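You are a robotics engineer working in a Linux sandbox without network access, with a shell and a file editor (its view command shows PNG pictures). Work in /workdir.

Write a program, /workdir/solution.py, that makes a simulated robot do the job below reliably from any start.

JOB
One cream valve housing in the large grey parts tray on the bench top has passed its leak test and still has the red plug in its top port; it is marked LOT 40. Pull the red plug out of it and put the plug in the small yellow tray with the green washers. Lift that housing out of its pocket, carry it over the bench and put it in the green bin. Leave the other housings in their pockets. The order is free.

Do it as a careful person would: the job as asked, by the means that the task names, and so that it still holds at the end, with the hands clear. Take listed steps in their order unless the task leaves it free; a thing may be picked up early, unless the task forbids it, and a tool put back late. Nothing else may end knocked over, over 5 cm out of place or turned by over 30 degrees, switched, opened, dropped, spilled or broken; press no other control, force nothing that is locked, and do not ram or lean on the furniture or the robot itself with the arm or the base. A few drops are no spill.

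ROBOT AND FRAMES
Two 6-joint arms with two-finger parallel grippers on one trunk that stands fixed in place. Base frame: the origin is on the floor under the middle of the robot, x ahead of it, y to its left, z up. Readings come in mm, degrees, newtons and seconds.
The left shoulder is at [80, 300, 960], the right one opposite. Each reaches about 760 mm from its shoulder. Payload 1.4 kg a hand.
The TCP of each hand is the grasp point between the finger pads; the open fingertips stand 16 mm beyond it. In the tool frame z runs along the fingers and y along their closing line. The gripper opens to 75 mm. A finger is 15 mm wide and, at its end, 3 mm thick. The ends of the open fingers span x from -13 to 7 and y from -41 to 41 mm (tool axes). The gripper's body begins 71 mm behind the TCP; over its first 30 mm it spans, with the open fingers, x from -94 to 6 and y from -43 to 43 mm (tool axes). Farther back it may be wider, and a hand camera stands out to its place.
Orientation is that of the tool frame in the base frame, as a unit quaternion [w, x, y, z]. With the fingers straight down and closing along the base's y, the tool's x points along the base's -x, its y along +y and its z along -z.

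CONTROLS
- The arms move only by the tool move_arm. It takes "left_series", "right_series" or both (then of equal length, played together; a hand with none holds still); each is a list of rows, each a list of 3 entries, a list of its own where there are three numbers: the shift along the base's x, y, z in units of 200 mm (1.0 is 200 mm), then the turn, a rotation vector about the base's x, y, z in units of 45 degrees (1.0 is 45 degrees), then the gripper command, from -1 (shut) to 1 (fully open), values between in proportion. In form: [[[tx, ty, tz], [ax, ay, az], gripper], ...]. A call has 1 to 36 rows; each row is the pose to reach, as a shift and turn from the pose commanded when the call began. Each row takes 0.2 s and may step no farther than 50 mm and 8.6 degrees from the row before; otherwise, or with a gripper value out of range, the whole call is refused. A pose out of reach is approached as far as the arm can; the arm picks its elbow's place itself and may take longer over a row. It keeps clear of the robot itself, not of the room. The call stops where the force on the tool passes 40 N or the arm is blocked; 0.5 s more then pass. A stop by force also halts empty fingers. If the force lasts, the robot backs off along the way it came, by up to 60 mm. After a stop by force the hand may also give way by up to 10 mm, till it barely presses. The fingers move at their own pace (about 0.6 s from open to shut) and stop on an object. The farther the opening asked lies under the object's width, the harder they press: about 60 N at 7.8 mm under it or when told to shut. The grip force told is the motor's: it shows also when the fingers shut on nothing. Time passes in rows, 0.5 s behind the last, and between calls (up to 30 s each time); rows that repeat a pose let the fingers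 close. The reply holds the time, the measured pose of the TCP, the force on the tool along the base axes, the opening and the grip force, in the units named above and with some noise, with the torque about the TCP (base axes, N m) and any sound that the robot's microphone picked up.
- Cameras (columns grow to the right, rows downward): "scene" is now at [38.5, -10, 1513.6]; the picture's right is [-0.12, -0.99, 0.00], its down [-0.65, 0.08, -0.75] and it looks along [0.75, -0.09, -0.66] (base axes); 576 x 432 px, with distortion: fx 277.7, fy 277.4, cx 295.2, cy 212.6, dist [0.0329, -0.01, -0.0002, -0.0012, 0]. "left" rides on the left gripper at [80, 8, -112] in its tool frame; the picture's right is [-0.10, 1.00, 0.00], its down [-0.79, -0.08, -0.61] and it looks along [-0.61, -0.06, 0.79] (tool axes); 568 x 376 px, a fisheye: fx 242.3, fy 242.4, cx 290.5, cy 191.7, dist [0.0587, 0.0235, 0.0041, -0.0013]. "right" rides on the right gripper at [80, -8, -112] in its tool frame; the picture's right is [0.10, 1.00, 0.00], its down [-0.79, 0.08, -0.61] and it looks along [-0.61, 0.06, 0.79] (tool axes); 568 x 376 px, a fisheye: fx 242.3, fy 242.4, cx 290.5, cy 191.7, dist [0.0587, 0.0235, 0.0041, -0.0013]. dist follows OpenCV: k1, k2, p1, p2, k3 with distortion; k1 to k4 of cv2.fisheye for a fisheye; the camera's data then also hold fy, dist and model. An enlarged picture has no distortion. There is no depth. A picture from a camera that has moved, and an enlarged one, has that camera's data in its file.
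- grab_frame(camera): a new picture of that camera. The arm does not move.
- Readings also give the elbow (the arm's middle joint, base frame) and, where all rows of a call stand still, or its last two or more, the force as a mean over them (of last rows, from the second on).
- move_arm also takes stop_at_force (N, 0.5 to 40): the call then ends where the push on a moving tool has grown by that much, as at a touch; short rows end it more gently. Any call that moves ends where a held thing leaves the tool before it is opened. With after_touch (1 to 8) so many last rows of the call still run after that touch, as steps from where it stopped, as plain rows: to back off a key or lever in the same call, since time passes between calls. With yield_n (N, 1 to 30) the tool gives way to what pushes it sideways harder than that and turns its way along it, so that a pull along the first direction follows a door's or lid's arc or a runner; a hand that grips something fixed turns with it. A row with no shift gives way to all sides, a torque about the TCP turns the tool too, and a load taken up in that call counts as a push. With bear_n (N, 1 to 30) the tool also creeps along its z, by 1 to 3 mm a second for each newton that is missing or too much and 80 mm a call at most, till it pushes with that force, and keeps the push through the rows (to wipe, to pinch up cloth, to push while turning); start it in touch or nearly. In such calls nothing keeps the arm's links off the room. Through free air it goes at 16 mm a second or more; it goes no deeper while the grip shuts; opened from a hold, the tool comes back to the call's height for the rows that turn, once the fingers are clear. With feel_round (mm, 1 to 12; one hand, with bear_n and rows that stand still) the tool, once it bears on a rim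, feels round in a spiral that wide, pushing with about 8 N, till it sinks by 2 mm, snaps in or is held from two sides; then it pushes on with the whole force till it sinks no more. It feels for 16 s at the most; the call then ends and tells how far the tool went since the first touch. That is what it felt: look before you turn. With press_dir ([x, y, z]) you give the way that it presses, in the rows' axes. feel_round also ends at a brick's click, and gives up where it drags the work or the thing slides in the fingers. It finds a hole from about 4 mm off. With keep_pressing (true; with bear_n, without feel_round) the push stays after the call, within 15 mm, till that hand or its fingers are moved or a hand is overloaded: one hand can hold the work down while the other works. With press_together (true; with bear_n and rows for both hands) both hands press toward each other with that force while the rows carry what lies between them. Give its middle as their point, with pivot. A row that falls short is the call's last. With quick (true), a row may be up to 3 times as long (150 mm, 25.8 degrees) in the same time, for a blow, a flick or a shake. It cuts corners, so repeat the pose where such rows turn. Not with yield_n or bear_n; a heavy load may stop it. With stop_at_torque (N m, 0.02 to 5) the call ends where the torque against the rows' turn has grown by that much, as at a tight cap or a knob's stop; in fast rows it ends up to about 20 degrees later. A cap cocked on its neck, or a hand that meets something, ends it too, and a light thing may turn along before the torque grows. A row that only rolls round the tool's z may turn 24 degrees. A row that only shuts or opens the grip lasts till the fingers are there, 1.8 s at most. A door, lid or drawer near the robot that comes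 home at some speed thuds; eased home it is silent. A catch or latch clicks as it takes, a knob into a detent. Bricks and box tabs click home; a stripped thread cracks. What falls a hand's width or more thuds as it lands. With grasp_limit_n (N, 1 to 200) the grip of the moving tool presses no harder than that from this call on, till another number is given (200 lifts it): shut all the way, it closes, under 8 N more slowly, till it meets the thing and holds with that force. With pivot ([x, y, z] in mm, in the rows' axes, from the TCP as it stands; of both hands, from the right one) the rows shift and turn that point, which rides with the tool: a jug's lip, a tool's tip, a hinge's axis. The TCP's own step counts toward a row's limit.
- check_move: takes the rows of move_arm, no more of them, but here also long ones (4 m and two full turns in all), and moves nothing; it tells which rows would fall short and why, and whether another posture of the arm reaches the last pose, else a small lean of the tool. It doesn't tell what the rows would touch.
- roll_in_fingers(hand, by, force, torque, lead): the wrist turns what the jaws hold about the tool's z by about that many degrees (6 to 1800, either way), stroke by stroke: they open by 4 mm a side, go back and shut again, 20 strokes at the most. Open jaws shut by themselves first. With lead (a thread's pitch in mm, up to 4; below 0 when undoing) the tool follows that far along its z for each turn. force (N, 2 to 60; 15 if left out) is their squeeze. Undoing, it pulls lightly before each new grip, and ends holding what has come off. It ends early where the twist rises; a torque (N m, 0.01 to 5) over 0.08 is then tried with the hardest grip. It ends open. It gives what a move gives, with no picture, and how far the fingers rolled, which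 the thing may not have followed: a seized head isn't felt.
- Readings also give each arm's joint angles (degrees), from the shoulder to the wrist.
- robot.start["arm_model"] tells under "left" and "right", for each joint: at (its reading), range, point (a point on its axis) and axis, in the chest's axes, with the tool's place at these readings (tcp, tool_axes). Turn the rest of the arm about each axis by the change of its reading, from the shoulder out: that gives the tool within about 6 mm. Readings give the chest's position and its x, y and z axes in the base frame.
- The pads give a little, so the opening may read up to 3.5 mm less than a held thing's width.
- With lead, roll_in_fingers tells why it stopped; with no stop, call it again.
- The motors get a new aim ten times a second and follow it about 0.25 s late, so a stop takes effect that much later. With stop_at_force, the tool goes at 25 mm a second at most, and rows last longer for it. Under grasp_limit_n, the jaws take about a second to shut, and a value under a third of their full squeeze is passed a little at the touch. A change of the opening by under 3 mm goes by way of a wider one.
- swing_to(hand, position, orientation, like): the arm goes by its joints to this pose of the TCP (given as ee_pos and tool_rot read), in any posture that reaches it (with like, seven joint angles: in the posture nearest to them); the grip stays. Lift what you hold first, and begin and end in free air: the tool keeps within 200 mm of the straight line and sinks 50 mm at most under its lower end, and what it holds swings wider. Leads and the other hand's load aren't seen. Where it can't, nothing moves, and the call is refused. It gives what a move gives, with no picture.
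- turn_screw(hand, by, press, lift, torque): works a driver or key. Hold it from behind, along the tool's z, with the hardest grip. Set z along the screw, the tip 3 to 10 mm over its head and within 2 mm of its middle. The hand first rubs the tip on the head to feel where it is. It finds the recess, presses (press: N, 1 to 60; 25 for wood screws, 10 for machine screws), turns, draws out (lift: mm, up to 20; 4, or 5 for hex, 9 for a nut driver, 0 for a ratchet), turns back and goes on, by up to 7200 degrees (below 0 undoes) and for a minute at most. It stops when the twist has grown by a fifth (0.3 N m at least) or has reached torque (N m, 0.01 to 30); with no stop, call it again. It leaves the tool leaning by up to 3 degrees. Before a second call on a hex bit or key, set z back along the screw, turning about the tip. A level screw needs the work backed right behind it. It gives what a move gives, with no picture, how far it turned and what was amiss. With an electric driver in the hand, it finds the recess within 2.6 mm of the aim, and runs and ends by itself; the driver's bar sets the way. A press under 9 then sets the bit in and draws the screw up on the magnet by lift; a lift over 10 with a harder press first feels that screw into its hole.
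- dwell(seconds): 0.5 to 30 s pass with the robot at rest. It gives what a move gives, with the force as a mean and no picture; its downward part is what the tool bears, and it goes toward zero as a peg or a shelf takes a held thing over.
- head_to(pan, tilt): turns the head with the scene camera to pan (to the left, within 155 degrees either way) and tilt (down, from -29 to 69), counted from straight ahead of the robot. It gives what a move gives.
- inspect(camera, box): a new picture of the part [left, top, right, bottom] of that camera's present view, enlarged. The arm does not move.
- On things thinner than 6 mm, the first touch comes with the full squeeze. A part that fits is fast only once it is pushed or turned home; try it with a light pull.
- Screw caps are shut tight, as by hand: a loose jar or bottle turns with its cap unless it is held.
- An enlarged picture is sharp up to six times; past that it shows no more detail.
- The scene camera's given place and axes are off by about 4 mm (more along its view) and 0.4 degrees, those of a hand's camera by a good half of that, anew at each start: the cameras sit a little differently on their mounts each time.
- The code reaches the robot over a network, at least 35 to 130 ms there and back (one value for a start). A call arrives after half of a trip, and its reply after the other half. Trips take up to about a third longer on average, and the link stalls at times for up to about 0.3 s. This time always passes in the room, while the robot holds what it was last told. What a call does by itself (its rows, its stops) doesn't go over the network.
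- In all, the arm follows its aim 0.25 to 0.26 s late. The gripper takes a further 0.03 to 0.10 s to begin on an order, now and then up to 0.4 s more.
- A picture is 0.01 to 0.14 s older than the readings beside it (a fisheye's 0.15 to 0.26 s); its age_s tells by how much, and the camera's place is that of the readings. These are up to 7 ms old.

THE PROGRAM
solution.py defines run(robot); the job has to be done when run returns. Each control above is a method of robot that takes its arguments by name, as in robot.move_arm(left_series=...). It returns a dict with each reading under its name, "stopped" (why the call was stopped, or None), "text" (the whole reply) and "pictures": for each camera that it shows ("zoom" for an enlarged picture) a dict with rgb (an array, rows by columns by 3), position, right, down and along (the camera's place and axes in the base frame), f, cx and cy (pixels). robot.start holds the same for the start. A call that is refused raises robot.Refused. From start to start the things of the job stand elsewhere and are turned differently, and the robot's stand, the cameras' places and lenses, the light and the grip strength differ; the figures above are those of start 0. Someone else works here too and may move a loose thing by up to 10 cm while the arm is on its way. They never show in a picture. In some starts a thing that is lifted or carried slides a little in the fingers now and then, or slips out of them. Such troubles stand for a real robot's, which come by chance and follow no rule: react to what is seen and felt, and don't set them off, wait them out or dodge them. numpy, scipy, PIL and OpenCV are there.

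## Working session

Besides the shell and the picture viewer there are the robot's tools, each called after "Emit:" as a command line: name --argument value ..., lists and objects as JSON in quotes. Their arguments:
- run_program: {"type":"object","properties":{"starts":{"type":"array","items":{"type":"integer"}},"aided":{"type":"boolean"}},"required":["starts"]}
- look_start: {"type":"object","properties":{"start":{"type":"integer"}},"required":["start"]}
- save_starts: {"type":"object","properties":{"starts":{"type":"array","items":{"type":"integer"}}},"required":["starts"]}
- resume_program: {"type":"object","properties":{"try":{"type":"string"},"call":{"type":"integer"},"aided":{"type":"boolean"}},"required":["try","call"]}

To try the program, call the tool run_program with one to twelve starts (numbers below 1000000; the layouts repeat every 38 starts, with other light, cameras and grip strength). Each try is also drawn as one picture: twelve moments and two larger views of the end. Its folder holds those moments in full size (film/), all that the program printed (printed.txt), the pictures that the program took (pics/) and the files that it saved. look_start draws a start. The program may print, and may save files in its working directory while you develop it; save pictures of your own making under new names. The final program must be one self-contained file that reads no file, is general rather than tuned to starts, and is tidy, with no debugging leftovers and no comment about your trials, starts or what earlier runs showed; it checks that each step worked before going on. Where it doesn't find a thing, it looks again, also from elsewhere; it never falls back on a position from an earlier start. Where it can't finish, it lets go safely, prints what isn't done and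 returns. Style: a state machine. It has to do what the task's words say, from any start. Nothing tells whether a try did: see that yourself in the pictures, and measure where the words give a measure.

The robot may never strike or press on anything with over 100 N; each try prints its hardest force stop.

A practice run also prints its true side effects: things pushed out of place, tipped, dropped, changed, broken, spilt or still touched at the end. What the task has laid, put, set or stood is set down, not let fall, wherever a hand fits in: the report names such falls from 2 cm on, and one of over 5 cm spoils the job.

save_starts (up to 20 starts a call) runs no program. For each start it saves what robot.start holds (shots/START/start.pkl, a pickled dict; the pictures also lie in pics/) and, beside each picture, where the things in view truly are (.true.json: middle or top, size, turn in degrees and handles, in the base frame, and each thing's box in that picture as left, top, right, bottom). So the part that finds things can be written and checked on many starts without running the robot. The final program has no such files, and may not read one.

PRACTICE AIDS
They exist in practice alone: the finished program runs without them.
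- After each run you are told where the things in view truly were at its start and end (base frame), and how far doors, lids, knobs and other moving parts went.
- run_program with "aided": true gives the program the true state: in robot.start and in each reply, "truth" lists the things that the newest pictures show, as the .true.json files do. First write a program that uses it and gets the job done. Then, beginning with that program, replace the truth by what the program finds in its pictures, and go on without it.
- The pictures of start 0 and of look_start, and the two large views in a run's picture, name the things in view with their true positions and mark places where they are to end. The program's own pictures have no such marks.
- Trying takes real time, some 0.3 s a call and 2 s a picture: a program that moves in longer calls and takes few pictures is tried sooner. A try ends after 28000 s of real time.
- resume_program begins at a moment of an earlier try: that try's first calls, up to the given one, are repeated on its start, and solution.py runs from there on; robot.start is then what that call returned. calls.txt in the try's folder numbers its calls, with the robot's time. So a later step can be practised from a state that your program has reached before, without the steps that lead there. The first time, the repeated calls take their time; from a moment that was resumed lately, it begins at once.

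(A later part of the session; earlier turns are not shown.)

```bash
cd /workdir && cat src/10_geometry.py src/20_shapes.py src/30_vision.py
```

```text
"""Unplug the passed valve housing, put its plug in the yellow tray and the housing in the green bin.

The left hand lifts the housing by its tube. The right hand pulls the plug, sets it down in the
tray, takes the housing over and sets it down in the bin. Things are located by fitting their
outlines to the pictures. The arms are soft and their readings are off by centimetres, so every
approach is steered by the hand's own camera. Lengths are in mm, angles in degrees, and poses
are 4x4 matrices, often a stack of them.
"""
import itertools
from collections import Counter, namedtuple
from contextlib import suppress
from functools import lru_cache

import cv2
import numpy as np
from scipy.spatial import ConvexHull
from scipy.spatial.transform import Rotation

X, Y, Z = np.eye(3)


# ------------------------------------------------------------------ poses

def shift(by):
    by = np.asarray(by, float)
    pose = np.tile(np.eye(4), by.shape[:-1] + (1, 1))
    pose[..., :3, 3] = by
    return pose


def spin(vector):
    """The turn given by a rotation vector."""
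    vector = np.asarray(vector, float)
    pose = shift(0 * vector)
    turns = Rotation.from_rotvec(vector.reshape(-1, 3), degrees=True).as_matrix()
    pose[..., :3, :3] = turns.reshape(vector.shape + (3,))
    return pose


def turn(axis, angle):
    return spin(np.multiply.outer(angle, axis))


def aim(heading, lean):
    """A tool whose fingers lean from straight down toward a heading."""
    return turn(Z, heading) @ turn(Y, 180 - np.asarray(lean))


def back(distance):
    """A tool this far back along its fingers."""
    return shift(np.multiply.outer(distance, -Z))


def place(pose):
    return pose[..., :3, 3]


def attitude(pose):
    return shift(-place(pose)) @ pose


def apply(pose, points):
    points = np.asarray(points, float)
    offset = place(pose) if points.ndim == 1 else place(pose)[..., None, :]
    return points @ np.swapaxes(pose[..., :3, :3], -1, -2) + offset


def inverse(pose):
    return np.linalg.inv(pose)


def step_between(start, end):
    """Shift and rotation vector, along the base axes, that lead from one pose to another."""
    turns = end[..., :3, :3] @ np.swapaxes(start[..., :3, :3], -1, -2)
    vector = Rotation.from_matrix(turns.reshape(-1, 3, 3)).as_rotvec(degrees=True)
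    return np.concatenate([place(end) - place(start), vector.reshape(turns.shape[:-1])], -1)


def stepped(pose, step):
    step = np.asarray(step, float)
    return shift(place(pose) + step[..., :3]) @ spin(step[..., 3:]) @ attitude(pose)


def blend(start, end, share):
    return stepped(start, np.multiply.outer(share, step_between(start, end)))


def norm(vectors):
    return np.linalg.norm(vectors, axis=-1)


def unit(vectors):
    return vectors / np.maximum(norm(vectors), 1e-9)[..., None]


def dot(a, b):
    return (a * b).sum(-1)


def ramp(value, zero, one):
    return np.clip((value - zero) / (one - zero), 0, 1)


def tilt_of(pose):
    return np.degrees(np.arccos(np.clip(pose[..., 2, 2], -1, 1)))


# ------------------------------------------------------------------ shapes

class Solid:
    """A union of convex pieces, each given by its corner points."""

    def __init__(self, pieces):
        self.pieces = pieces
        self.corners = np.vstack(pieces)
        self.planes, self.faces, edges = [], [], []
        for piece in pieces:
            hull = ConvexHull(piece)
            normals = hull.equations[:, :3]
            self.planes.append(np.unique(hull.equations.round(5), axis=0))
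            self.faces += list(piece[hull.simplices])
            for face, (triangle, neighbours) in enumerate(zip(hull.simplices, hull.neighbors)):
                for corner, other in enumerate(neighbours):
                    if other > face and normals[face] @ normals[other] < 1 - 1e-8:
                        ends = piece[np.delete(triangle, corner)]
                        edges.append([*ends, normals[face], normals[other]])
        self.edges = np.array(edges)

    @lru_cache(maxsize=None)
    def skin(self, spacing=16):
        """Points spread over the surface."""
        spread = [self.corners]
        for face in self.faces:
            count = int(norm(face - np.roll(face, 1, 0)).max() / spacing * 1.5) + 1
            shares = [(i, j, count - i - j) for i in range(count + 1) for j in range(count + 1 - i)]
            spread.append(np.array(shares) @ face / count)
        points = np.vstack(spread)
        points = points[self.gap(points) > -1]
        return points[np.unique((points / spacing).round(), axis=0, return_index=True)[1]]

    def gap(self, points):
        """How far each point is outside, at least."""
        return np.min([(p[:, :3] @ points.T + p[:, 3:]).max(0) for p in self.planes], axis=0)

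    def bottom(self, poses):
        return apply(poses, self.corners)[..., 2].min(-1)

    def depth(self, eye, rays):
        """Where each ray from the eye first meets the solid, in lengths of that ray."""
        first = np.full(len(rays), np.inf)
        for planes in self.planes:
            slope = rays @ planes[:, :3].T
            slope[np.abs(slope) < 1e-12] = 1e-12
            cross = -(planes[:, :3] @ eye + planes[:, 3]) / slope
            enter = np.where(slope < 0, cross, 0).max(1)
            leave = np.where(slope > 0, cross, np.inf).min(1)
            first = np.where(enter < leave, np.minimum(first, enter), first)
        return first

    def outline(self, eye, spacing):
        """Points on the outline as seen from the eye, with their outward normals."""
        a, b, one, other = self.edges.transpose(1, 0, 2)
        rim = (dot(eye - a, one) > 0) != (dot(eye - a, other) > 0)
        a, b, outward = a[rim], b[rim], (one + other)[rim]
        normals = np.cross(b - a, a - eye)
        counts = np.maximum(np.round(norm(normals) / norm((a + b) / 2 - eye) / spacing), 1).astype(int)
        normals = unit(normals) * np.sign(dot(normals, outward))[:, None]
        edge = np.repeat(np.arange(len(counts)), counts)
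        along = (np.arange(len(edge)) - (np.cumsum(counts) - counts)[edge] + .5) / counts[edge]
        points, normals = a[edge] + (b - a)[edge] * along[:, None], normals[edge]
        free = np.isinf(self.depth(eye, points + .3 * normals - eye))
        return points[free], normals[free]


def box(xs, ys, zs):
    return np.array(list(itertools.product(xs, ys, zs)), float)


def span(half):
    return -half, half


def chamfered(xs, ys, zs, cut):
    return np.vstack([box((xs[0] + cut, xs[1] - cut), ys, zs), box(xs, (ys[0] + cut, ys[1] - cut), zs)])


def lathe(axis, centre, rings, sides=16):
    """A round piece about a coordinate axis, from (place along it, radius) pairs."""
    angles = np.arange(sides) * 2 * np.pi / sides
    circle = np.c_[np.cos(angles), np.sin(angles)]
    return np.vstack([np.insert(circle * radius + centre, axis, at, axis=1) for at, radius in rings])


def tapered(piece, half_top, height, inset):
    """A piece of a container whose walls stand farther in at the bottom."""
    scale = 1 - (1 - piece[:, 2:] / height) * inset / np.array(half_top)
    return np.c_[piece[:, :2] * scale, piece[:, 2]]


# The housing's frame lies in its middle, with the tube toward -x and the plug toward +z.
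HOUSING_TOP = [
    chamfered((-70, 47.4), span(26.2), (-37.5, -18), 4.2),
    chamfered((-22.2, 47.4), span(22.7), (-19, 15.2), 2.4),
    box((46.4, 74), span(17.8), (-38, 15.2)),
    box((45.9, 73.9), span(13.7), (14.2, 39.5)),
    np.vstack([box((10.4, 46.9), span(16.4), (14.2, 28.1)), box((13.4, 46.9), span(13.4), [31.1])]),
    lathe(2, (-5.1, 0), [(14.2, 13.9), (28.6, 13.9)]),
    lathe(0, (0, 17.9), [(-74, 18), (-37.2, 18), (-18.2, 12)]),
    lathe(1, (45.4, 42.5), [(7, 8.7), (10, 8.7)], 10),
    box((-57.7, -21.2), span(23.4), (9.5, 12.5))]
HOUSING_FOOT = [
    box((46.4, 74), span(17.8), (-41.4, -37)),
    np.vstack([box((-16.6, 46.3), span(25.9), [-36.5]), box((4.6, 46.3), span(25.9), [-51.5])])]
POCKETED = Solid(HOUSING_TOP)
HOUSING = Solid(HOUSING_TOP + HOUSING_FOOT)
POCKET_HEIGHT, PARTS_TRAY_HEIGHT = 60, 22

# The plug's frame lies in its middle, with the tab toward +z and flat across x.
PLUG_SEAT = shift([-5.1, 0, 33])
PLUG_HEAD = [lathe(2, (0, 0), [(-4.4, 14.4), (-2.5, 14.4)], 24), box(span(1.5), span(9.8), (-3, 12.5))]
PLUG = Solid(PLUG_HEAD + [lathe(2, (0, 0), [(-12.5, 9), (-4, 10)])])
SEATED_PLUG = Solid([apply(PLUG_SEAT, piece) for piece in PLUG_HEAD])

# The containers' frames lie on the bench under their middles; the bin's low front is toward -y.
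BIN_HALF, BIN_HEIGHT, BIN_FLOOR = (75.5, 117.5), 125, 4
BIN_SIDES = [box((side * 72.5, side * 75.5), span(115), (0, BIN_HEIGHT)) for side in (1, -1)]
BIN_BACK = box(span(73), (114.5, 117.5), (0, BIN_HEIGHT))
BIN_LEDGE = box(span(70), (104, 115), (108, 116))
BIN, BIN_WALLS, BIN_BLOCK = (Solid([tapered(piece, BIN_HALF, BIN_HEIGHT, 3.5) for piece in pieces]) for pieces in (
    [*BIN_SIDES, BIN_BACK, box(span(73), span(115), (0, BIN_FLOOR)), box(span(73), (-117.5, -114.5), (0, 70)),
     *(box((side * 66.5, side * 73.5), (-117.5, -114), (0, BIN_HEIGHT)) for side in (1, -1))],
    [*BIN_SIDES, *(piece * [1, end, 1] for piece in (BIN_BACK, BIN_LEDGE) for end in (1, -1))],
    [box(*map(span, BIN_HALF), (0, BIN_HEIGHT))]))
TRAY_HALF, TRAY_HEIGHT, WASHER_TOP = (57, 45.4), 24, 10
TRAY_BLOCK = Solid([tapered(chamfered(span(57), span(45.4), (0, TRAY_HEIGHT), 4), TRAY_HALF, TRAY_HEIGHT, 1.5)])
TRAY = Solid([*(box((side * 53, side * 57), span(45.4), (0, TRAY_HEIGHT)) for side in (1, -1)),
              *(box(span(57), (side * 41.4, side * 45.4), (0, TRAY_HEIGHT)) for side in (1, -1))])

BENCH_HEIGHT = 900
BENCH = Solid([box(span(2000), span(2000), (-500, 0))])


@lru_cache(maxsize=None)
def finger_pieces(opening):
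    blade = [(7, 16, 3), (-13, 16, 3), (-87, -51, 22), (7, -51, 22)]
    return [piece * [1, side, 1] for side in (1, -1) for piece in (
        np.array([(x, opening / 2 + k * thick, z) for x, z, thick in blade for k in (0, 1)]),
        box((-100, 7), (opening / 2, opening / 2 + 29), (-70, -51)))]


@lru_cache(maxsize=None)
def hand_solid(side, opening):
    """The gripper with its wrist and camera, in the tool frame."""
    lens = 8 if side == 'left' else -8
    return Solid(finger_pieces(opening) + [
        box((-98, 6), span(45), (-101, -59)),
        lathe(2, (-43, 0), [(-101, 33), (-200, 33)], 8),
        box((-135, -43), span(36), (-215, -135)),
        box((-85, -5), span(42), (-280, -200)),
        np.vstack([box((-20, -10), span(7), (-142, -128)), box((85, 95), (lens - 7, lens + 7), (-129, -115))]),
        box((76, 106), (lens - 13, lens + 13), (-138, -106))])


# ------------------------------------------------------------------ vision

SHOULDER = (80, 300)


class Camera:
    """A camera's lens and pose."""

    def __init__(self, picture):
        self.pose = shift(picture['position'])
        axes = np.transpose([picture['right'], picture['down'], picture['along']])
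        self.pose[:3, :3] = Rotation.from_matrix(axes).as_matrix()
        self.focal = np.array([picture['f'], picture.get('fy', picture['f'])], float)
        self.centre = np.array([picture['cx'], picture['cy']], float)
        self.fisheye = picture.get('model') == 'fisheye'
        self.dist = np.array(picture.get('dist', [0] * 5), float)
        self.size = np.array(picture['rgb'].shape[1::-1])

    def project(self, points):
        x, y, z = np.moveaxis(apply(inverse(self.pose), points), -1, 0)
        if self.fisheye:
            radius = np.maximum(np.hypot(x, y), 1e-9)
            angle = np.minimum(np.arctan2(radius, z), 1.7)
            gain = angle * np.polyval([*self.dist[::-1], 1], angle ** 2) / radius
            u, v = x * gain, y * gain
        else:
            k1, k2, p1, p2, k3 = self.dist
            x, y = np.array([x, y]) / np.maximum(z, 5)
            square = np.minimum(x * x + y * y, 2.5)
            gain = np.polyval([k3, k2, k1, 1], square)
            u = x * gain + 2 * p1 * x * y + p2 * (square + 2 * x * x)
            v = y * gain + 2 * p2 * x * y + p1 * (square + 2 * y * y)
        return np.stack([u, v], -1) * self.focal + self.centre

    def rays(self, pixels):
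        matrix = np.array([[self.focal[0], 0, self.centre[0]], [0, self.focal[1], self.centre[1]], [0, 0, 1]])
        undistort = cv2.fisheye.undistortPoints if self.fisheye else cv2.undistortPoints
        flat = undistort(np.array(pixels, float).reshape(-1, 1, 2), matrix, self.dist).reshape(-1, 2)
        return unit(np.c_[flat, np.ones(len(flat))]) @ self.pose[:3, :3].T

    def at_height(self, pixels, height):
        """The points at this height that the pixels show."""
        rays = self.rays(pixels)
        return place(self.pose) + rays * ((height - self.pose[2, 3]) / np.minimum(rays[:, 2], -1e-3))[:, None]

    def silhouette(self, pose, solid, scale=1.):
        mask = np.zeros(np.round(self.size[::-1] * scale).astype(int), np.uint8)
        for piece in solid.pieces:
            pixels = np.clip((self.project(apply(pose, piece)) + .5) * scale, -1e4, 1e4)
            cv2.fillConvexPoly(mask, cv2.convexHull(pixels.astype(np.int32)), 1)
        return mask


def white_of(rgb):
    """The colour that grey things have in this picture."""
    pixels = rgb[::3, ::3].reshape(-1, 3).astype(float)
    pixels = pixels[(pixels.min(1) > 50) & (pixels.max(1) < 245)]
    tints, white = pixels / pixels.mean(1)[:, None], np.ones(3)
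    for tolerance in (.15, .08, .05):
        near = np.abs(tints - white).max(1) < tolerance
        if near.any():
            white = np.median(tints[near], axis=0)
    return white


class View(Camera):
    """A picture as maps from 0 to 1 of the colours of the job, and of what the robot hides."""

    def __init__(self, name, picture, white):
        super().__init__(picture)
        self.name = name
        image = cv2.GaussianBlur(picture['rgb'].astype(np.float32), (0, 0), .7)
        r, g, b = np.moveaxis(np.minimum(image / white, 255 / white.max()), -1, 0).astype(np.float32)
        top = np.maximum.reduce([r, g, b]) + 8
        warm, redder = (np.minimum(r, g) - b) / top, (r - g) / top
        self.maps = {
            'red': ramp(redder, .2, .5) * ramp(warm, .25, .15),
            'green': ramp((g - np.maximum(r, b)) / top, .03, .15),
            'yellow': ramp(warm, .3, .5) * ramp(redder, -.02, .05) * ramp(redder, .35, .28),
            'yellowish': ramp(warm, .06, .26) * ramp(redder, .35, .28),
            'cream': ramp(warm, .02, .1) * ramp(warm, .5, .4) * ramp(abs(redder), .16, .1) * ramp(top, 45, 65),
            'dark': ramp(top, 95, 75) * ramp(1 - (np.minimum.reduce([r, g, b]) + 8) / top, .3, .2),
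            'hidden': np.zeros_like(r)}

    def hide(self, pose, solid):
        self.maps['hidden'] = np.maximum(self.maps['hidden'], self.silhouette(pose, solid))

    def unknown(self, part):
        """Where something else may stand in front of this part."""
        return np.maximum.reduce([self.maps[name] for name in ('hidden', 'dark', *part.covers)])

    def mask(self, colour):
        return ((self.maps[colour] > .5) & (self.maps['hidden'] < .5)).astype(np.uint8)

    def area(self, pixel_count, point):
        """The area that so many pixels cover at the distance of a point."""
        return pixel_count * (norm(point - place(self.pose)) / self.focal[0]) ** 2

    def blobs(self, colour, height, least, most=np.inf, reach=760):
        """Patches of a colour within reach of a shoulder, largest first, as points at a height."""
        count, labels, stats, middles = cv2.connectedComponentsWithStats(self.mask(colour))
        if count < 2:
            return []
        middles = self.at_height(middles[1:], height)
        areas = self.area(stats[1:, cv2.CC_STAT_AREA], middles)
        near = norm(abs(middles[:, :2]) - SHOULDER) < reach
        useful = (areas > least) & (areas < most) & near & (middles[:, 0] > 200)
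        return [self.at_height(np.argwhere(labels == i + 1)[:, ::-1], height)
                for i in np.argsort(-areas) if useful[i]]

    def shows_inside(self, pose, block, colour, least):
        """Whether a patch of a colour lies in the mouth of a container and does not jut out of it."""
        rim = block.corners[block.corners[:, 2] == block.corners[:, 2].max()]
        mouth = self.silhouette(pose, Solid([np.vstack([rim, rim - Z]) * [.94, .94, 1]]))
        whole = self.silhouette(pose, Solid([block.corners + 12 * unit(block.corners)]))
        count, labels = cv2.connectedComponents(self.mask(colour))
        sizes, inside, within = (np.bincount(labels[part > 0], minlength=count)[1:] for part in (labels, mouth, whole))
        return bool(((self.area(inside, place(pose)) > least) & (within > .9 * sizes)).any())


Part = namedtuple('Part', 'solid colour edge_colour spacing covers weight')
Thing = namedtuple('Thing', 'name solid parts least_quality')
Sighting = namedtuple('Sighting', 'pose quality')


def housing_thing(solid, plugged):
    parts = [Part(solid, 'cream', 'cream', 2, ['red'], 1)]
    return Thing('housing', solid, parts + [Part(SEATED_PLUG, 'red', 'red', .7, [], 3)] * plugged, .5)


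POCKETED_HOUSING = housing_thing(POCKETED, True)
PLUGGED_HOUSING = housing_thing(HOUSING, True)
OPEN_HOUSING = housing_thing(HOUSING, False)
RED_PLUG = Thing('plug', PLUG, [Part(PLUG, 'red', 'red', .6, [], 1)], .55)
YELLOW_TRAY = Thing('tray', TRAY, [Part(TRAY_BLOCK, 'yellow', 'yellowish', 2, ['red', 'green'], 1)], .72)
GREEN_BIN = Thing('bin', BIN, [Part(BIN, 'green', 'green', 4, ['red', 'cream'], 1)], .75)


def match(view, thing, guesses, slack, standing):
    """Slide each guess across the picture to where its silhouette covers the colour best."""
    middle = thing.solid.corners.mean(0)
    distance = norm(apply(guesses[0], middle) - place(view.pose))
    per_mm = view.focal[0] / distance
    scale = min(1., 90 / (per_mm * norm(np.ptp(thing.solid.corners, axis=0))))
    margin = int(slack * per_mm * scale) + 1
    size = tuple(int(n) for n in np.round(view.size * scale))
    evidence = [np.pad(cv2.resize((2 * view.maps[part.colour] - 1) * (1 - view.unknown(part)), size,
                                  interpolation=cv2.INTER_AREA), margin) for part in thing.parts]
    results = []
    for guess in guesses:
        masks = [view.silhouette(guess, part.solid, scale) for part in thing.parts]
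        rims = [cv2.dilate(mask, np.ones((9, 9))) for mask in masks]
        x, y, width, height = cv2.boundingRect(np.maximum.reduce(rims))
        if not width:
            continue
        score = sum(part.weight * cv2.matchTemplate(
            field[y:y + height + 2 * margin, x:x + width + 2 * margin],
            (2 * mask.astype(np.float32) - rim)[y:y + height, x:x + width], cv2.TM_CCORR)
            for part, field, mask, rim in zip(thing.parts, evidence, masks, rims))
        _, best, _, at = cv2.minMaxLoc(score)
        old = apply(guess, middle)
        pixel = view.project(old) + (np.array(at) - margin) / scale
        new = view.at_height(pixel, old[2]) if standing else \
            place(view.pose) + view.rays(pixel) * norm(old - place(view.pose))
        results.append((best, shift(new[0] - old) @ guess))
    return [pose for _, pose in sorted(results, key=lambda result: -result[0])]


def profiles(field, pixels, normals, length, border):
    """Samples of a map along each normal, as windows of seven pixels."""
    steps = np.arange(-length - 3, length + 4)
    u, v = np.moveaxis(pixels[:, None] + normals[:, None] * steps[:, None], -1, 0).astype(np.float32)
    samples = cv2.remap(field, u, v, cv2.INTER_LINEAR, borderValue=border)
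    return np.lib.stride_tricks.sliding_window_view(samples, 7, axis=1)


def measure(view, thing, part, pose, reach):
    """Outline points and normals in the thing's frame; for each, how far out the colour ends,
    how clear that edge is, and whether nothing may stand in front of it."""
    eye = apply(inverse(pose), place(view.pose))
    points, normals = part.solid.outline(eye, part.spacing)
    if part is not thing.parts[0]:
        free = thing.solid.depth(eye, points + .7 * normals - eye) > 1
        points, normals = points[free], normals[free]
    if not len(points):
        return points, normals, np.zeros(0), np.zeros(0), np.zeros(0, bool)
    pixels = view.project(apply(pose, points))
    outward = (view.project(apply(pose, points + .2 * normals)) - pixels) / .2
    length = int(np.clip(reach * np.median(norm(outward)), 3, 150))
    colour, hidden, unknown = (profiles(field, pixels, unit(outward), length, border) for field, border in (
        (view.maps[part.edge_colour], 0), (view.maps['hidden'], 1), (view.unknown(part), 1)))

    steps, rows = np.arange(-length, length + 1), np.arange(len(points))
    drops = colour[..., :3].mean(-1) - colour[..., 4:].mean(-1)
    best = np.argmax(drops * (1 - .5 * (steps / length) ** 2), axis=1)
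    window = colour[rows, best]
    high, low = window[:, :3].max(1)[:, None], window[:, 4:].min(1)[:, None]
    offsets = steps[best] - 3.5 + ramp(window, low, np.maximum(high, low + .1)).sum(1)
    offsets /= np.maximum(norm(outward), 1e-3)
    doubtful = (hidden[rows, best].max(1) > .5) | ((unknown[rows, best].max(1) > .5) & (offsets < -1.5))
    clearness = ramp(drops[rows, best], .25, .6) * ~doubtful
    return points, normals, offsets, clearness, unknown[:, length].max(1) < .5


def fit(view, thing, expected, spread):
    """Refine a pose by its outline. Spread is the doubt about the expected pose, along the thing's axes."""
    pose, stiffness = expected, 1 / np.asarray(spread, float) ** 2
    for reach in (10, 7, 5, 4, 3, 2, 2):
        found = [measure(view, thing, part, pose, reach) for part in thing.parts]
        points, normals, offsets, clearness, visible = (np.concatenate(column) for column in zip(*found))
        slopes = np.c_[normals, np.radians(np.cross(points, normals))]
        drift, step, noise = step_between(inverse(pose) @ expected, np.eye(4)), np.zeros(6), max(reach / 4, .5)
        for _ in range(4):
            trust = clearness / (1 + ((offsets - slopes @ step) / noise) ** 2) / (3 * noise) ** 2
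            step = np.linalg.solve(slopes.T @ (slopes * trust[:, None]) + np.diag(stiffness),
                                   slopes.T @ (trust * offsets) - stiffness * drift)
        pose = pose @ stepped(np.eye(4), step)
    agreeing = (clearness > .3) & (abs(offsets - slopes @ step) < 2)
    return Sighting(pose, agreeing.sum() / max((visible | agreeing).sum(), .4 * len(visible), 1))


def locate(view, thing, guesses, slack, spread, standing=False, tries=3, loyalty=0):
    """The pose of a thing near any of the guesses, or None. Loyalty is the quality that
    a sighting has to gain for each degree that it is turned from the first guess."""
    guesses = np.reshape(guesses, (-1, 4, 4))
    starts = match(view, thing, guesses, slack, standing)[:tries]
    sightings = [fit(view, thing, start, spread) for start in starts]
    sightings = [s for s in sightings if s.quality > thing.least_quality]
    if sightings:
        return max(sightings, key=lambda s: s.quality - loyalty * norm(step_between(guesses[0], s.pose)[3:])).pose
```

```bash
cd /workdir && cat src/40_planning.py src/50_rig.py
```

```text
# ------------------------------------------------------------------ planning

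RANDOM = np.random.default_rng(0)


class Linkage:
    """An arm with a base yaw, three parallel pitch joints and two wrist axes that meet."""

    def __init__(self, model, chest):
        used = norm(np.array(model['axis'], float)) > .5
        self.home = np.array(model['at'], float)[used]
        self.limits = np.array(model['range'], float)[used]
        self.axes = unit(np.array(model['axis'], float)[used])
        self.points = np.array(model['point'], float)[used] + chest
        self.tool = shift(np.add(model['tcp'], chest))
        self.tool[:3, :3] = Rotation.from_matrix(np.transpose(model['tool_axes'])).as_matrix()

        square = np.r_[self.home[:4], self.limits[4].mean(), self.home[5]]
        links = np.array(self.links(square))
        self.axes = np.einsum('nij,nj->ni', links[:, :3, :3], self.axes)
        self.points = np.array([apply(link, point) for link, point in zip(links, self.points)])
        self.home, self.tool = square, links[-1] @ self.tool
        self.wrist = self.points[5] + self.axes[5] * ((self.points[4] - self.points[5]) @ self.axes[5])

    def links(self, joints):
        moves = (shift(point) @ turn(axis, joints[..., i] - self.home[i]) @ shift(-point)
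                 for i, (axis, point) in enumerate(zip(self.axes, self.points)))
        return list(itertools.accumulate(moves, np.matmul))

    def pose(self, joints):
        return self.links(joints)[-1] @ self.tool

    def joints(self, poses):
        """Joint angles for tool poses, and how much room they leave to the limits (about mm)."""
        def level(v):
            return (v - self.points[0]) @ (X + 1j * Y)

        def upright(v):
            return v @ (Z + 1j * np.cross(self.axes[1], Z))

        move = poses @ inverse(self.tool)
        yaw = np.angle(level(apply(move, self.wrist)) / level(self.wrist), deg=True)
        move = shift(self.points[0]) @ turn(Z, -yaw) @ shift(-self.points[0]) @ move
        basis = np.array([self.axes[3], self.axes[4], np.cross(self.axes[3], self.axes[4])])
        turns = Rotation.from_matrix((basis @ move[..., :3, :3] @ basis.T).reshape(-1, 3, 3))
        pitch, swing, roll = turns.as_euler('XYZ', degrees=True).T.reshape((3,) + yaw.shape)

        upper, fore = upright(np.diff(self.points[1:4], axis=0))
        reach = upright(apply(move, self.wrist) - self.points[1])
        reach = reach - upright(self.wrist - self.points[3]) * np.exp(1j * np.radians(pitch))
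        bend = np.arccos(np.clip((abs(reach) ** 2 - abs(upper) ** 2 - abs(fore) ** 2)
                                 / (2 * abs(upper * fore)), -1, 1)) - np.angle(fore / upper)
        shoulder, elbow = np.angle(reach / (upper + fore * np.exp(1j * bend)), deg=True), np.degrees(bend)
        joints = self.home + np.stack([yaw * self.axes[0, 2], shoulder, elbow, pitch - shoulder - elbow,
                                       swing, roll * (basis[2] @ self.axes[5])], -1)
        middle, half = self.limits.mean(1), np.ptp(self.limits, axis=1) / 2
        joints = (joints - middle + 180) % 360 - 180 + middle
        room = 2.5 * (half - abs(joints - middle)).min(-1)
        return joints, np.minimum(room, abs(upper) + abs(fore) - abs(reach))


def across(hand, poses):
    """The level axis about which a hand at these poses leans farther away from its shoulder."""
    return np.cross(unit((place(poses) - hand.linkage.points[0]) * (X + Y)), Z)


def clearance(poses, points, obstacles, cap=60):
    """For each pose, the least gap between the points that ride on it and the (pose, solid) obstacles."""
    cloud = apply(poses.reshape(-1, 4, 4), points).reshape(-1, 3).T.astype(np.float32, order='C')
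    gaps = np.full(cloud.shape[1], float(cap))
    for pose, solid in obstacles:
        corners = apply(pose, solid.corners)
        near = np.flatnonzero(cloud[2] < corners[:, 2].max() + cap)
        low, high = corners.min(0)[:, None] - cap, corners.max(0)[:, None] + cap
        near = near[((cloud[:, near] > low) & (cloud[:, near] < high)).all(0)]
        gaps[near] = np.minimum(gaps[near], solid.gap(apply(inverse(pose), cloud[:, near].T)))
    return gaps.reshape(poses.shape[:-2] + (-1,)).min(-1)


def search(rough, fine, bounds, rounds=7, count=140):
    """The parameters within bounds that score best; the cheap score picks those worth the dear one."""
    low, high = np.array(bounds, float).T
    trials = RANDOM.uniform(low, high, (60 * count, len(low)))
    best, scores = trials[:0], np.zeros(0)
    for stage in range(rounds):
        trials = trials[np.argsort(-rough(trials), kind='stable')[:count * (1 if stage else 3)]]
        best, scores = np.vstack([best, trials]), np.r_[scores, fine(trials)]
        order = np.argsort(-scores)[:count // 8]
        best, scores = best[order], scores[order]
        scatter = (high - low) * .1 * .7 ** stage * RANDOM.normal(size=(2 * count, len(low)))
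        trials = np.clip(RANDOM.choice(best, 2 * count) + scatter, low, high)
    return best[0], scores[0]


Grasp = namedtuple('Grasp', 'pose opening widths')
TUBE = Grasp(shift([-51, 0, 17]) @ aim(0, 65), 75, (30, 48))
STEEP_TUBE = Grasp(shift([-56, 0, 20]) @ aim(0, 30), 70, (30, 48))
TOWER = Grasp(shift([59, 0, 33]) @ aim(180, 30), 64, (22, 50))
TABS = [Grasp(PLUG_SEAT @ turn(Z, side) @ shift([0, 2, -.5]) @ aim(90, lean) @ shift([-7, 0, -16]), 20, (1.5, 6))
        for lean in (50, 25) for side in (0, 180)]

# Where a thing that lies anyhow can be held: across the site's y, up to slide away along its x.
Site = namedtuple('Site', 'pose opening widths slide round')
SITES = {
    'housing': [Site(shift([-57, 0, 18]), 64, (30, 48), 7, True),
                Site(shift([60, 0, 3]) @ turn(Y, 90), 64, (22, 50), 28, False),
                *(Site(shift([-50, side, -28]) @ turn(X, 90), 38, (12, 32), 12, False) for side in span(17))],
    'plug': [Site(shift([0, 0, -3.5]) @ turn(Y, 90), 50, (15, 33), 0, True),
             Site(turn(X, 90), 50, (15, 33), 0, False)]}

Plan = namedtuple('Plan', 'quality hand grasp stations')


def rate_approach(hand, opening, paths, obstacles):
    """How well a hand reaches and clears paths that run from afar to a grasp and then up."""
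    solid = hand.solid(opening)
    tips, body = solid.skin(5), solid.skin(26)
    tips, body = tips[tips[:, 2] > -25], body[body[:, 2] < -25]
    entry = np.array([paths[1], blend(paths[1], paths[2], .6), paths[2]])
    return np.min([hand.room(paths).min(0) / 3, clearance(entry, tips, obstacles, 9).min(0),
                   clearance(paths[:3], body, obstacles, 20).min(0) / 2], axis=0)


def plan_site(hand, site, pose, obstacles):
    """The best way for a hand onto one site of a thing; its stations are in the thing's frame."""
    def grasps(x, askew):
        slide, roll, yaw, pitch, flip, shallow = x[:, :6].T
        return site.pose @ shift(np.outer(slide, X)) @ turn(X, roll * (site.round or askew)) \
            @ turn(Z, yaw * askew) @ turn(Y, pitch) @ turn(Z, 180 * flip.round()) @ back(shallow)

    def paths(x):
        grasp = pose @ grasps(x, True)
        far = stepped(grasp @ back(45), np.c_[np.zeros((len(x), 3)), across(hand, grasp) * x[:, 6:]]) @ back(60)
        return np.array([far, grasp @ back(45), grasp, shift(Z * 45) @ grasp])

    def cost(x):
        return (abs(x[:, 1]) * (not site.round) + abs(x[:, 2])) / 10 + x[:, 5] / 5 + x[:, 6] / 30

    def rough(x):
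        path = paths(x)
        return np.minimum(hand.room(path).min(0) / 3, 9) - cost(x) / 2 - 20 * ramp(tilt_of(path[2]), 115, 85)

    bounds = [span(site.slide), span(180 if site.round else 30), span(30), span(180), (0, 1), (0, 12), (0, 35)]
    best, quality = search(rough, lambda x: rate_approach(hand, site.opening, paths(x), obstacles) - cost(x),
                           bounds, count=100)
    grasp = Grasp(grasps(best[None], False)[0], site.opening, site.widths)
    return Plan(quality, hand, grasp, inverse(pose) @ paths(best[None])[:3, 0])


def plan_holding(holder, region, obstacles, cost, strains=(np.eye(4),), helper=None, stations=()):
    """A pose in a region for a held thing, within reach also when strained and clear all round,
    where a helping hand reaches its stations as well. Returns the pose and its quality."""
    grip = inverse(holder.held)
    skin = apply(grip, holder.skin(26))

    def poses(x):
        return shift(x[:, :3]) @ attitude(aim(x[:, 3], x[:, 4]) @ turn(Z, x[:, 5]) @ holder.held)

    def rough(x, gaps=()):
        pose = poses(x)
        rooms = [holder.room(pose @ strain @ grip) for strain in strains] + [helper.room(pose @ s) for s in stations]
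        return np.minimum(np.min([*rooms, *gaps], axis=0), 50) - cost(pose)

    def fine(x):
        pose = poses(x)
        return rough(x, [clearance(pose, skin, obstacles), clearance(pose @ strains[-1], skin, obstacles) + 20,
                         *(clearance(pose @ s, helper.solid(40).skin(26), obstacles) for s in stations[:2])])

    best, quality = search(rough, fine, [*region, span(110), (10, 120), span(120)], rounds=9, count=120)
    return poses(best[None])[0], quality


def plan_descent(hand, container, target, obstacles):
    """Hand poses, in the container's frame, from above it down to where the load touches its floor.
    Returns them and their quality."""
    grip, load = inverse(hand.held), hand.load.solid
    obstacles = [(target, container.walls), *obstacles]
    skin, bare = hand.skin(16), hand.solid().skin(26)

    def paths(x, shares):
        lie = turn(Z, x[:, 2]) @ turn(Y, x[:, 3]) @ turn(X, x[:, 4] + x[:, 8])
        low = target @ shift(np.c_[x[:, :2], container.floor - load.bottom(lie)]) @ lie @ grip
        rise = np.c_[x[:, 5:7], np.full(len(x), container.entry), across(hand, low) * x[:, 7:8]]
        return stepped(low, np.multiply.outer(shares, rise))

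    def cost(x):
        top = paths(x, 1.)
        sight = apply(inverse(top @ hand.mount), apply(target, Z * container.height))
        aside = np.maximum(np.degrees(np.arctan2(abs(sight[:, :2]), sight[:, 2:])) - (40, 24), 0)
        return abs(x[:, 3:5]).sum(1) / 16 + norm(x[:, :2]) / 25 + norm(x[:, 5:8]) / 80 + aside.sum(1) / 4 \
            + 4 * (x[:, 8] != 0) + norm(step_between(hand.pose, top)[:, 3:]) / 60

    def rough(x):
        return np.minimum(hand.room(paths(x, [1, 0])).min(0), 30) - cost(x)

    def fine(x):
        poses = paths(x, [1, .75, .5, .25, 0])
        gaps = np.minimum(clearance(poses, skin, obstacles, 30), clearance(poses, bare, [(target, BENCH)], 30))
        return np.minimum(hand.room(poses), gaps).min(0) - cost(x)

    plans = []
    for side in (0, 90, -90, 180):
        if tilt_of(turn(X, side) @ grip) > 100 - container.tilt and not any(quality > 8 for _, quality in plans):
            plans += [search(rough, fine, [*map(span, container.leeway), headings, *[span(container.tilt)] * 2,
                                           span(100), span(100), (-10, 40), (side, side)], rounds=9, count=100)
                      for headings in container.headings]
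    if not plans:
        return None, -np.inf
    best, quality = max(plans, key=lambda plan: plan[1])
    return inverse(target) @ paths(best[None], [1, .65, .3, 0])[:, 0], quality


# ------------------------------------------------------------------ the robot

OPEN = 75
LEAST_WIDTH = {'housing': 10, 'plug': 1.2}
TRUNK = (np.eye(4), Solid([box((-200, 130), span(200), (0, 1600))]))


class Setback(Exception):
    """A step did not work out, so the job has to be looked over."""


class Hand:
    """What is known of one arm: its readings, and the thing in its fingers."""

    def __init__(self, side, readings):
        self.side, self.readings = side, readings
        self.linkage = Linkage(readings['arm_model'][side], readings['chest position'])
        self.mount = inverse(self.pose) @ Camera(readings['pictures'][side]).pose
        self.opening = OPEN
        self.load, self.held, self.ajar = None, None, OPEN  # the thing, its pose in the tool, the opening that frees it
        self.trail = []  # the poses that lead back out of a tight place, nearest last

    @property
    def pose(self):
        pose = shift(self.readings[self.side + '_ee_pos'])
        pose[:3, :3] = Rotation.from_quat(np.roll(self.readings[self.side + '_tool_rot'], -1)).as_matrix()
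        return pose

    @property
    def width(self):
        return self.readings[self.side + '_grip_width']

    def room(self, poses):
        return self.linkage.joints(poses)[1]

    def solid(self, opening=None):
        return hand_solid(self.side, 2 * round((self.width if opening is None else opening) / 2))

    def skin(self, spacing):
        """Points on the hand and on its load, in the tool frame."""
        load = [apply(self.held, self.load.solid.skin(spacing))] if self.load else []
        return np.vstack([self.solid(max(self.width, self.opening)).skin(spacing), *load])

    def limbs(self):
        """The upper arm and the forearm, roughly, as an obstacle."""
        links = self.linkage.links(self.linkage.joints(self.pose)[0])
        shoulder, elbow, wrist = (apply(links[i], self.linkage.points[i]) for i in (1, 2, 3))
        cube = box(span(40), span(40), span(40))
        return np.eye(4), Solid([np.vstack([cube + elbow, cube + end]) for end in (shoulder, wrist)])

    def obstacles(self):
        load = [(self.pose @ self.held, self.load.solid)] if self.load else []
        return [(self.pose, self.solid()), self.limbs(), *load]


class Rig:
    """The robot's moves and looks."""

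    def __init__(self, robot):
        self.robot, self.readings = robot, dict(robot.start)
        self.left, self.right = self.hands = Hand('left', self.readings), Hand('right', self.readings)
        self.cameras = {name: Camera(picture) for name, picture in robot.start['pictures'].items()}
        self.whites, self.gaze = {}, None

    def other(self, hand):
        return self.right if hand is self.left else self.left

    def call(self, control, **arguments):
        """Call a control, take in its readings and notice a load that has gone."""
        try:
            reply = getattr(self.robot, control)(**arguments)
        except self.robot.Refused as refusal:
            raise Setback(f'{control} was refused: {refusal}')
        self.readings.update(reply)
        for hand in self.hands:
            if hand.load and hand.width < LEAST_WIDTH[hand.load.name]:
                name, hand.load = hand.load.name, None
                hand.trail = hand.trail or [shift(Z * 30) @ hand.pose @ back(60)]
                raise Setback(f'the {name} slipped out of the {hand.side} hand')
        return reply

    def drive(self, steps):
        """Play steps, counted from the present pose, on one hand or on both."""
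        rows = {hand.side + '_series': [[(step[:3] / 200).tolist(), (step[3:] / 45).tolist(), 2 * hand.opening / OPEN - 1]
                                        for step in series] for hand, series in steps.items()}
        reply = self.call('move_arm', **rows)
        if reply['stopped']:
            raise Setback(f'a move was stopped: {reply["stopped"]}')
        return reply

    def follow(self, hand, path, pace):
        """Move along finely spaced poses, by at most pace mm and 7 degrees a row."""
        steps = step_between(path[:-1], path[1:])
        way = np.r_[0, np.cumsum(np.maximum(norm(steps[:, :3]) / pace, norm(steps[:, 3:]) / 7))]
        count = int(way[-1]) + 1
        marks = np.interp(np.linspace(0, way[-1], count + 1)[1:], way, np.arange(len(way)))
        index = np.minimum(marks.astype(int), len(steps) - 1)
        rows = np.concatenate([path[:1], stepped(path[index], steps[index] * (marks - index)[:, None])])
        for first in range(0, count, 22):
            self.drive({hand: step_between(rows[first], rows[first + 1:first + 23])})

    def move(self, hand, goal, pace=20):
        if hand.room(goal) < -10:
            raise Setback(f'the {hand.side} hand cannot reach its goal')
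        self.follow(hand, np.array([hand.pose, goal]), pace)

    def nudge(self, hand, by):
        self.move(hand, shift(by) @ hand.pose, pace=10)

    def settle(self, hand, goal, tolerance, pace=15):
        """Move straight to a pose, and go on correcting, since friction holds the joints back.
        Corrections that bring no way strain the arm against something, so they are taken back."""
        strain = np.zeros(3)
        for _ in range(9):
            error = step_between(hand.pose, goal)
            if norm(error[:3]) < tolerance and norm(error[3:]) < max(tolerance, 1.5):
                return
            if norm(strain) > 45:
                break
            self.move(hand, goal, pace)
            strain += place(goal) - place(hand.pose)
        missing = norm(place(goal) - place(hand.pose))
        if norm(strain) > 25:
            self.nudge(hand, -strain + 15 * unit(strain))
        if missing > tolerance + 6:
            raise Setback(f'the {hand.side} hand is held back')

    def lower(self, hand, depth):
        """Go down in small steps, by depth or till the hand stops following; then take the strain off."""
        heights = [place(hand.pose)[2]]
        while heights[0] - heights[-1] < depth - 2:
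            self.nudge(hand, -Z * 5)
            heights.append(place(hand.pose)[2])
            if len(heights) > 4 and heights[-5] - heights[-1] < 5:
                return self.nudge(hand, Z * 15)

    def withdraw(self, hand):
        while hand.trail:
            self.follow(hand, np.array([hand.pose, hand.trail.pop()]), 20)

    def travel(self, hand, goal, obstacles, front=None):
        """Move to a pose along a bow of the joints that clears the obstacles and keeps a load beyond x = front."""
        linkage, skin = hand.linkage, hand.skin(26)
        obstacles = [*obstacles, *self.other(hand).obstacles(), TRUNK]
        ends = np.array([hand.pose, goal])
        start, end = linkage.joints(ends)[0]
        shares = np.linspace(0, 1, 15)[1:-1, None]
        gaps = clearance(ends, skin, obstacles)
        wanted = np.minimum(45, np.minimum(gaps[0] + 80 * shares, gaps[1] + 80 * (1 - shares)))

        def route(bows, share):
            middle = np.clip((start + end) / 2 + bows, linkage.limits[:, 0] + 4, linkage.limits[:, 1] - 4)
            share = share[..., None]
            return linkage.pose((1 - share) ** 2 * start + 2 * share * (1 - share) * middle + share ** 2 * end)

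        def spare(bows):
            poses = route(bows, shares)
            worst = np.minimum(clearance(poses, skin, obstacles, 45) - wanted, 0).min(0)
            if hand.load:
                worst += np.minimum(place(poses)[..., 0] - min(front, *place(ends)[:, 0]), 0).min(0) / 4
            return worst - norm(bows) / 30

        bow = np.zeros(6)
        if spare(bow[None])[0] < -3:
            bow, score = search(lambda bows: -norm(bows), spare, [span(100)] * 6, rounds=5, count=48)
            if score < -35:
                raise Setback(f'there is no free way for the {hand.side} hand')
        self.follow(hand, route(bow, np.linspace(0, 1, 60)), 28 if hand.load else 42)

    def grip(self, hand, opening):
        hand.opening = opening
        self.drive({hand: np.zeros((2, 6))})

    def release(self, hand, opening):
        hand.load = None
        self.grip(hand, opening)

    def turn_head(self, gaze):
        if gaze != self.gaze:
            self.call('head_to', pan=gaze[0], tilt=gaze[1])
            self.gaze = gaze

    def view(self, name, picture):
        if name not in self.whites:
            self.whites[name] = white_of(picture['rgb'])
        view = View(name, picture, self.whites[name])
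        for hand in self.hands:
            if name == 'scene':
                for obstacle in hand.obstacles():
                    view.hide(*obstacle)
            elif name == hand.side:
                view.hide(hand.pose, Solid(finger_pieces(round(hand.width))))
        return view

    def look(self, name):
        picture = self.call('grab_frame', camera=name)['pictures'][name]
        self.cameras[name] = Camera(picture)
        return self.view(name, picture)

    def zoom(self, name, points, margin):
        """A picture of these points with a margin round them: enlarged, unless they fill the view."""
        camera = self.cameras[name]
        if name != 'scene':
            self.call('dwell', seconds=.5)
            hand = self.left if name == 'left' else self.right
            camera.pose = hand.pose @ hand.mount
        pixels = camera.project(points)
        margin *= camera.focal[0] / norm(points.mean(0) - place(camera.pose))
        low = np.clip(pixels.min(0) - margin, 0, camera.size - 20).astype(int)
        high = np.clip(pixels.max(0) + margin, low + 20, camera.size).astype(int)
        if (high - low).max() > 340:
            return self.look(name)
        if name not in self.whites:
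            self.look(name)
        return self.view(name, self.call('inspect', camera=name, box=[*low.tolist(), *high.tolist()])['pictures']['zoom'])
```

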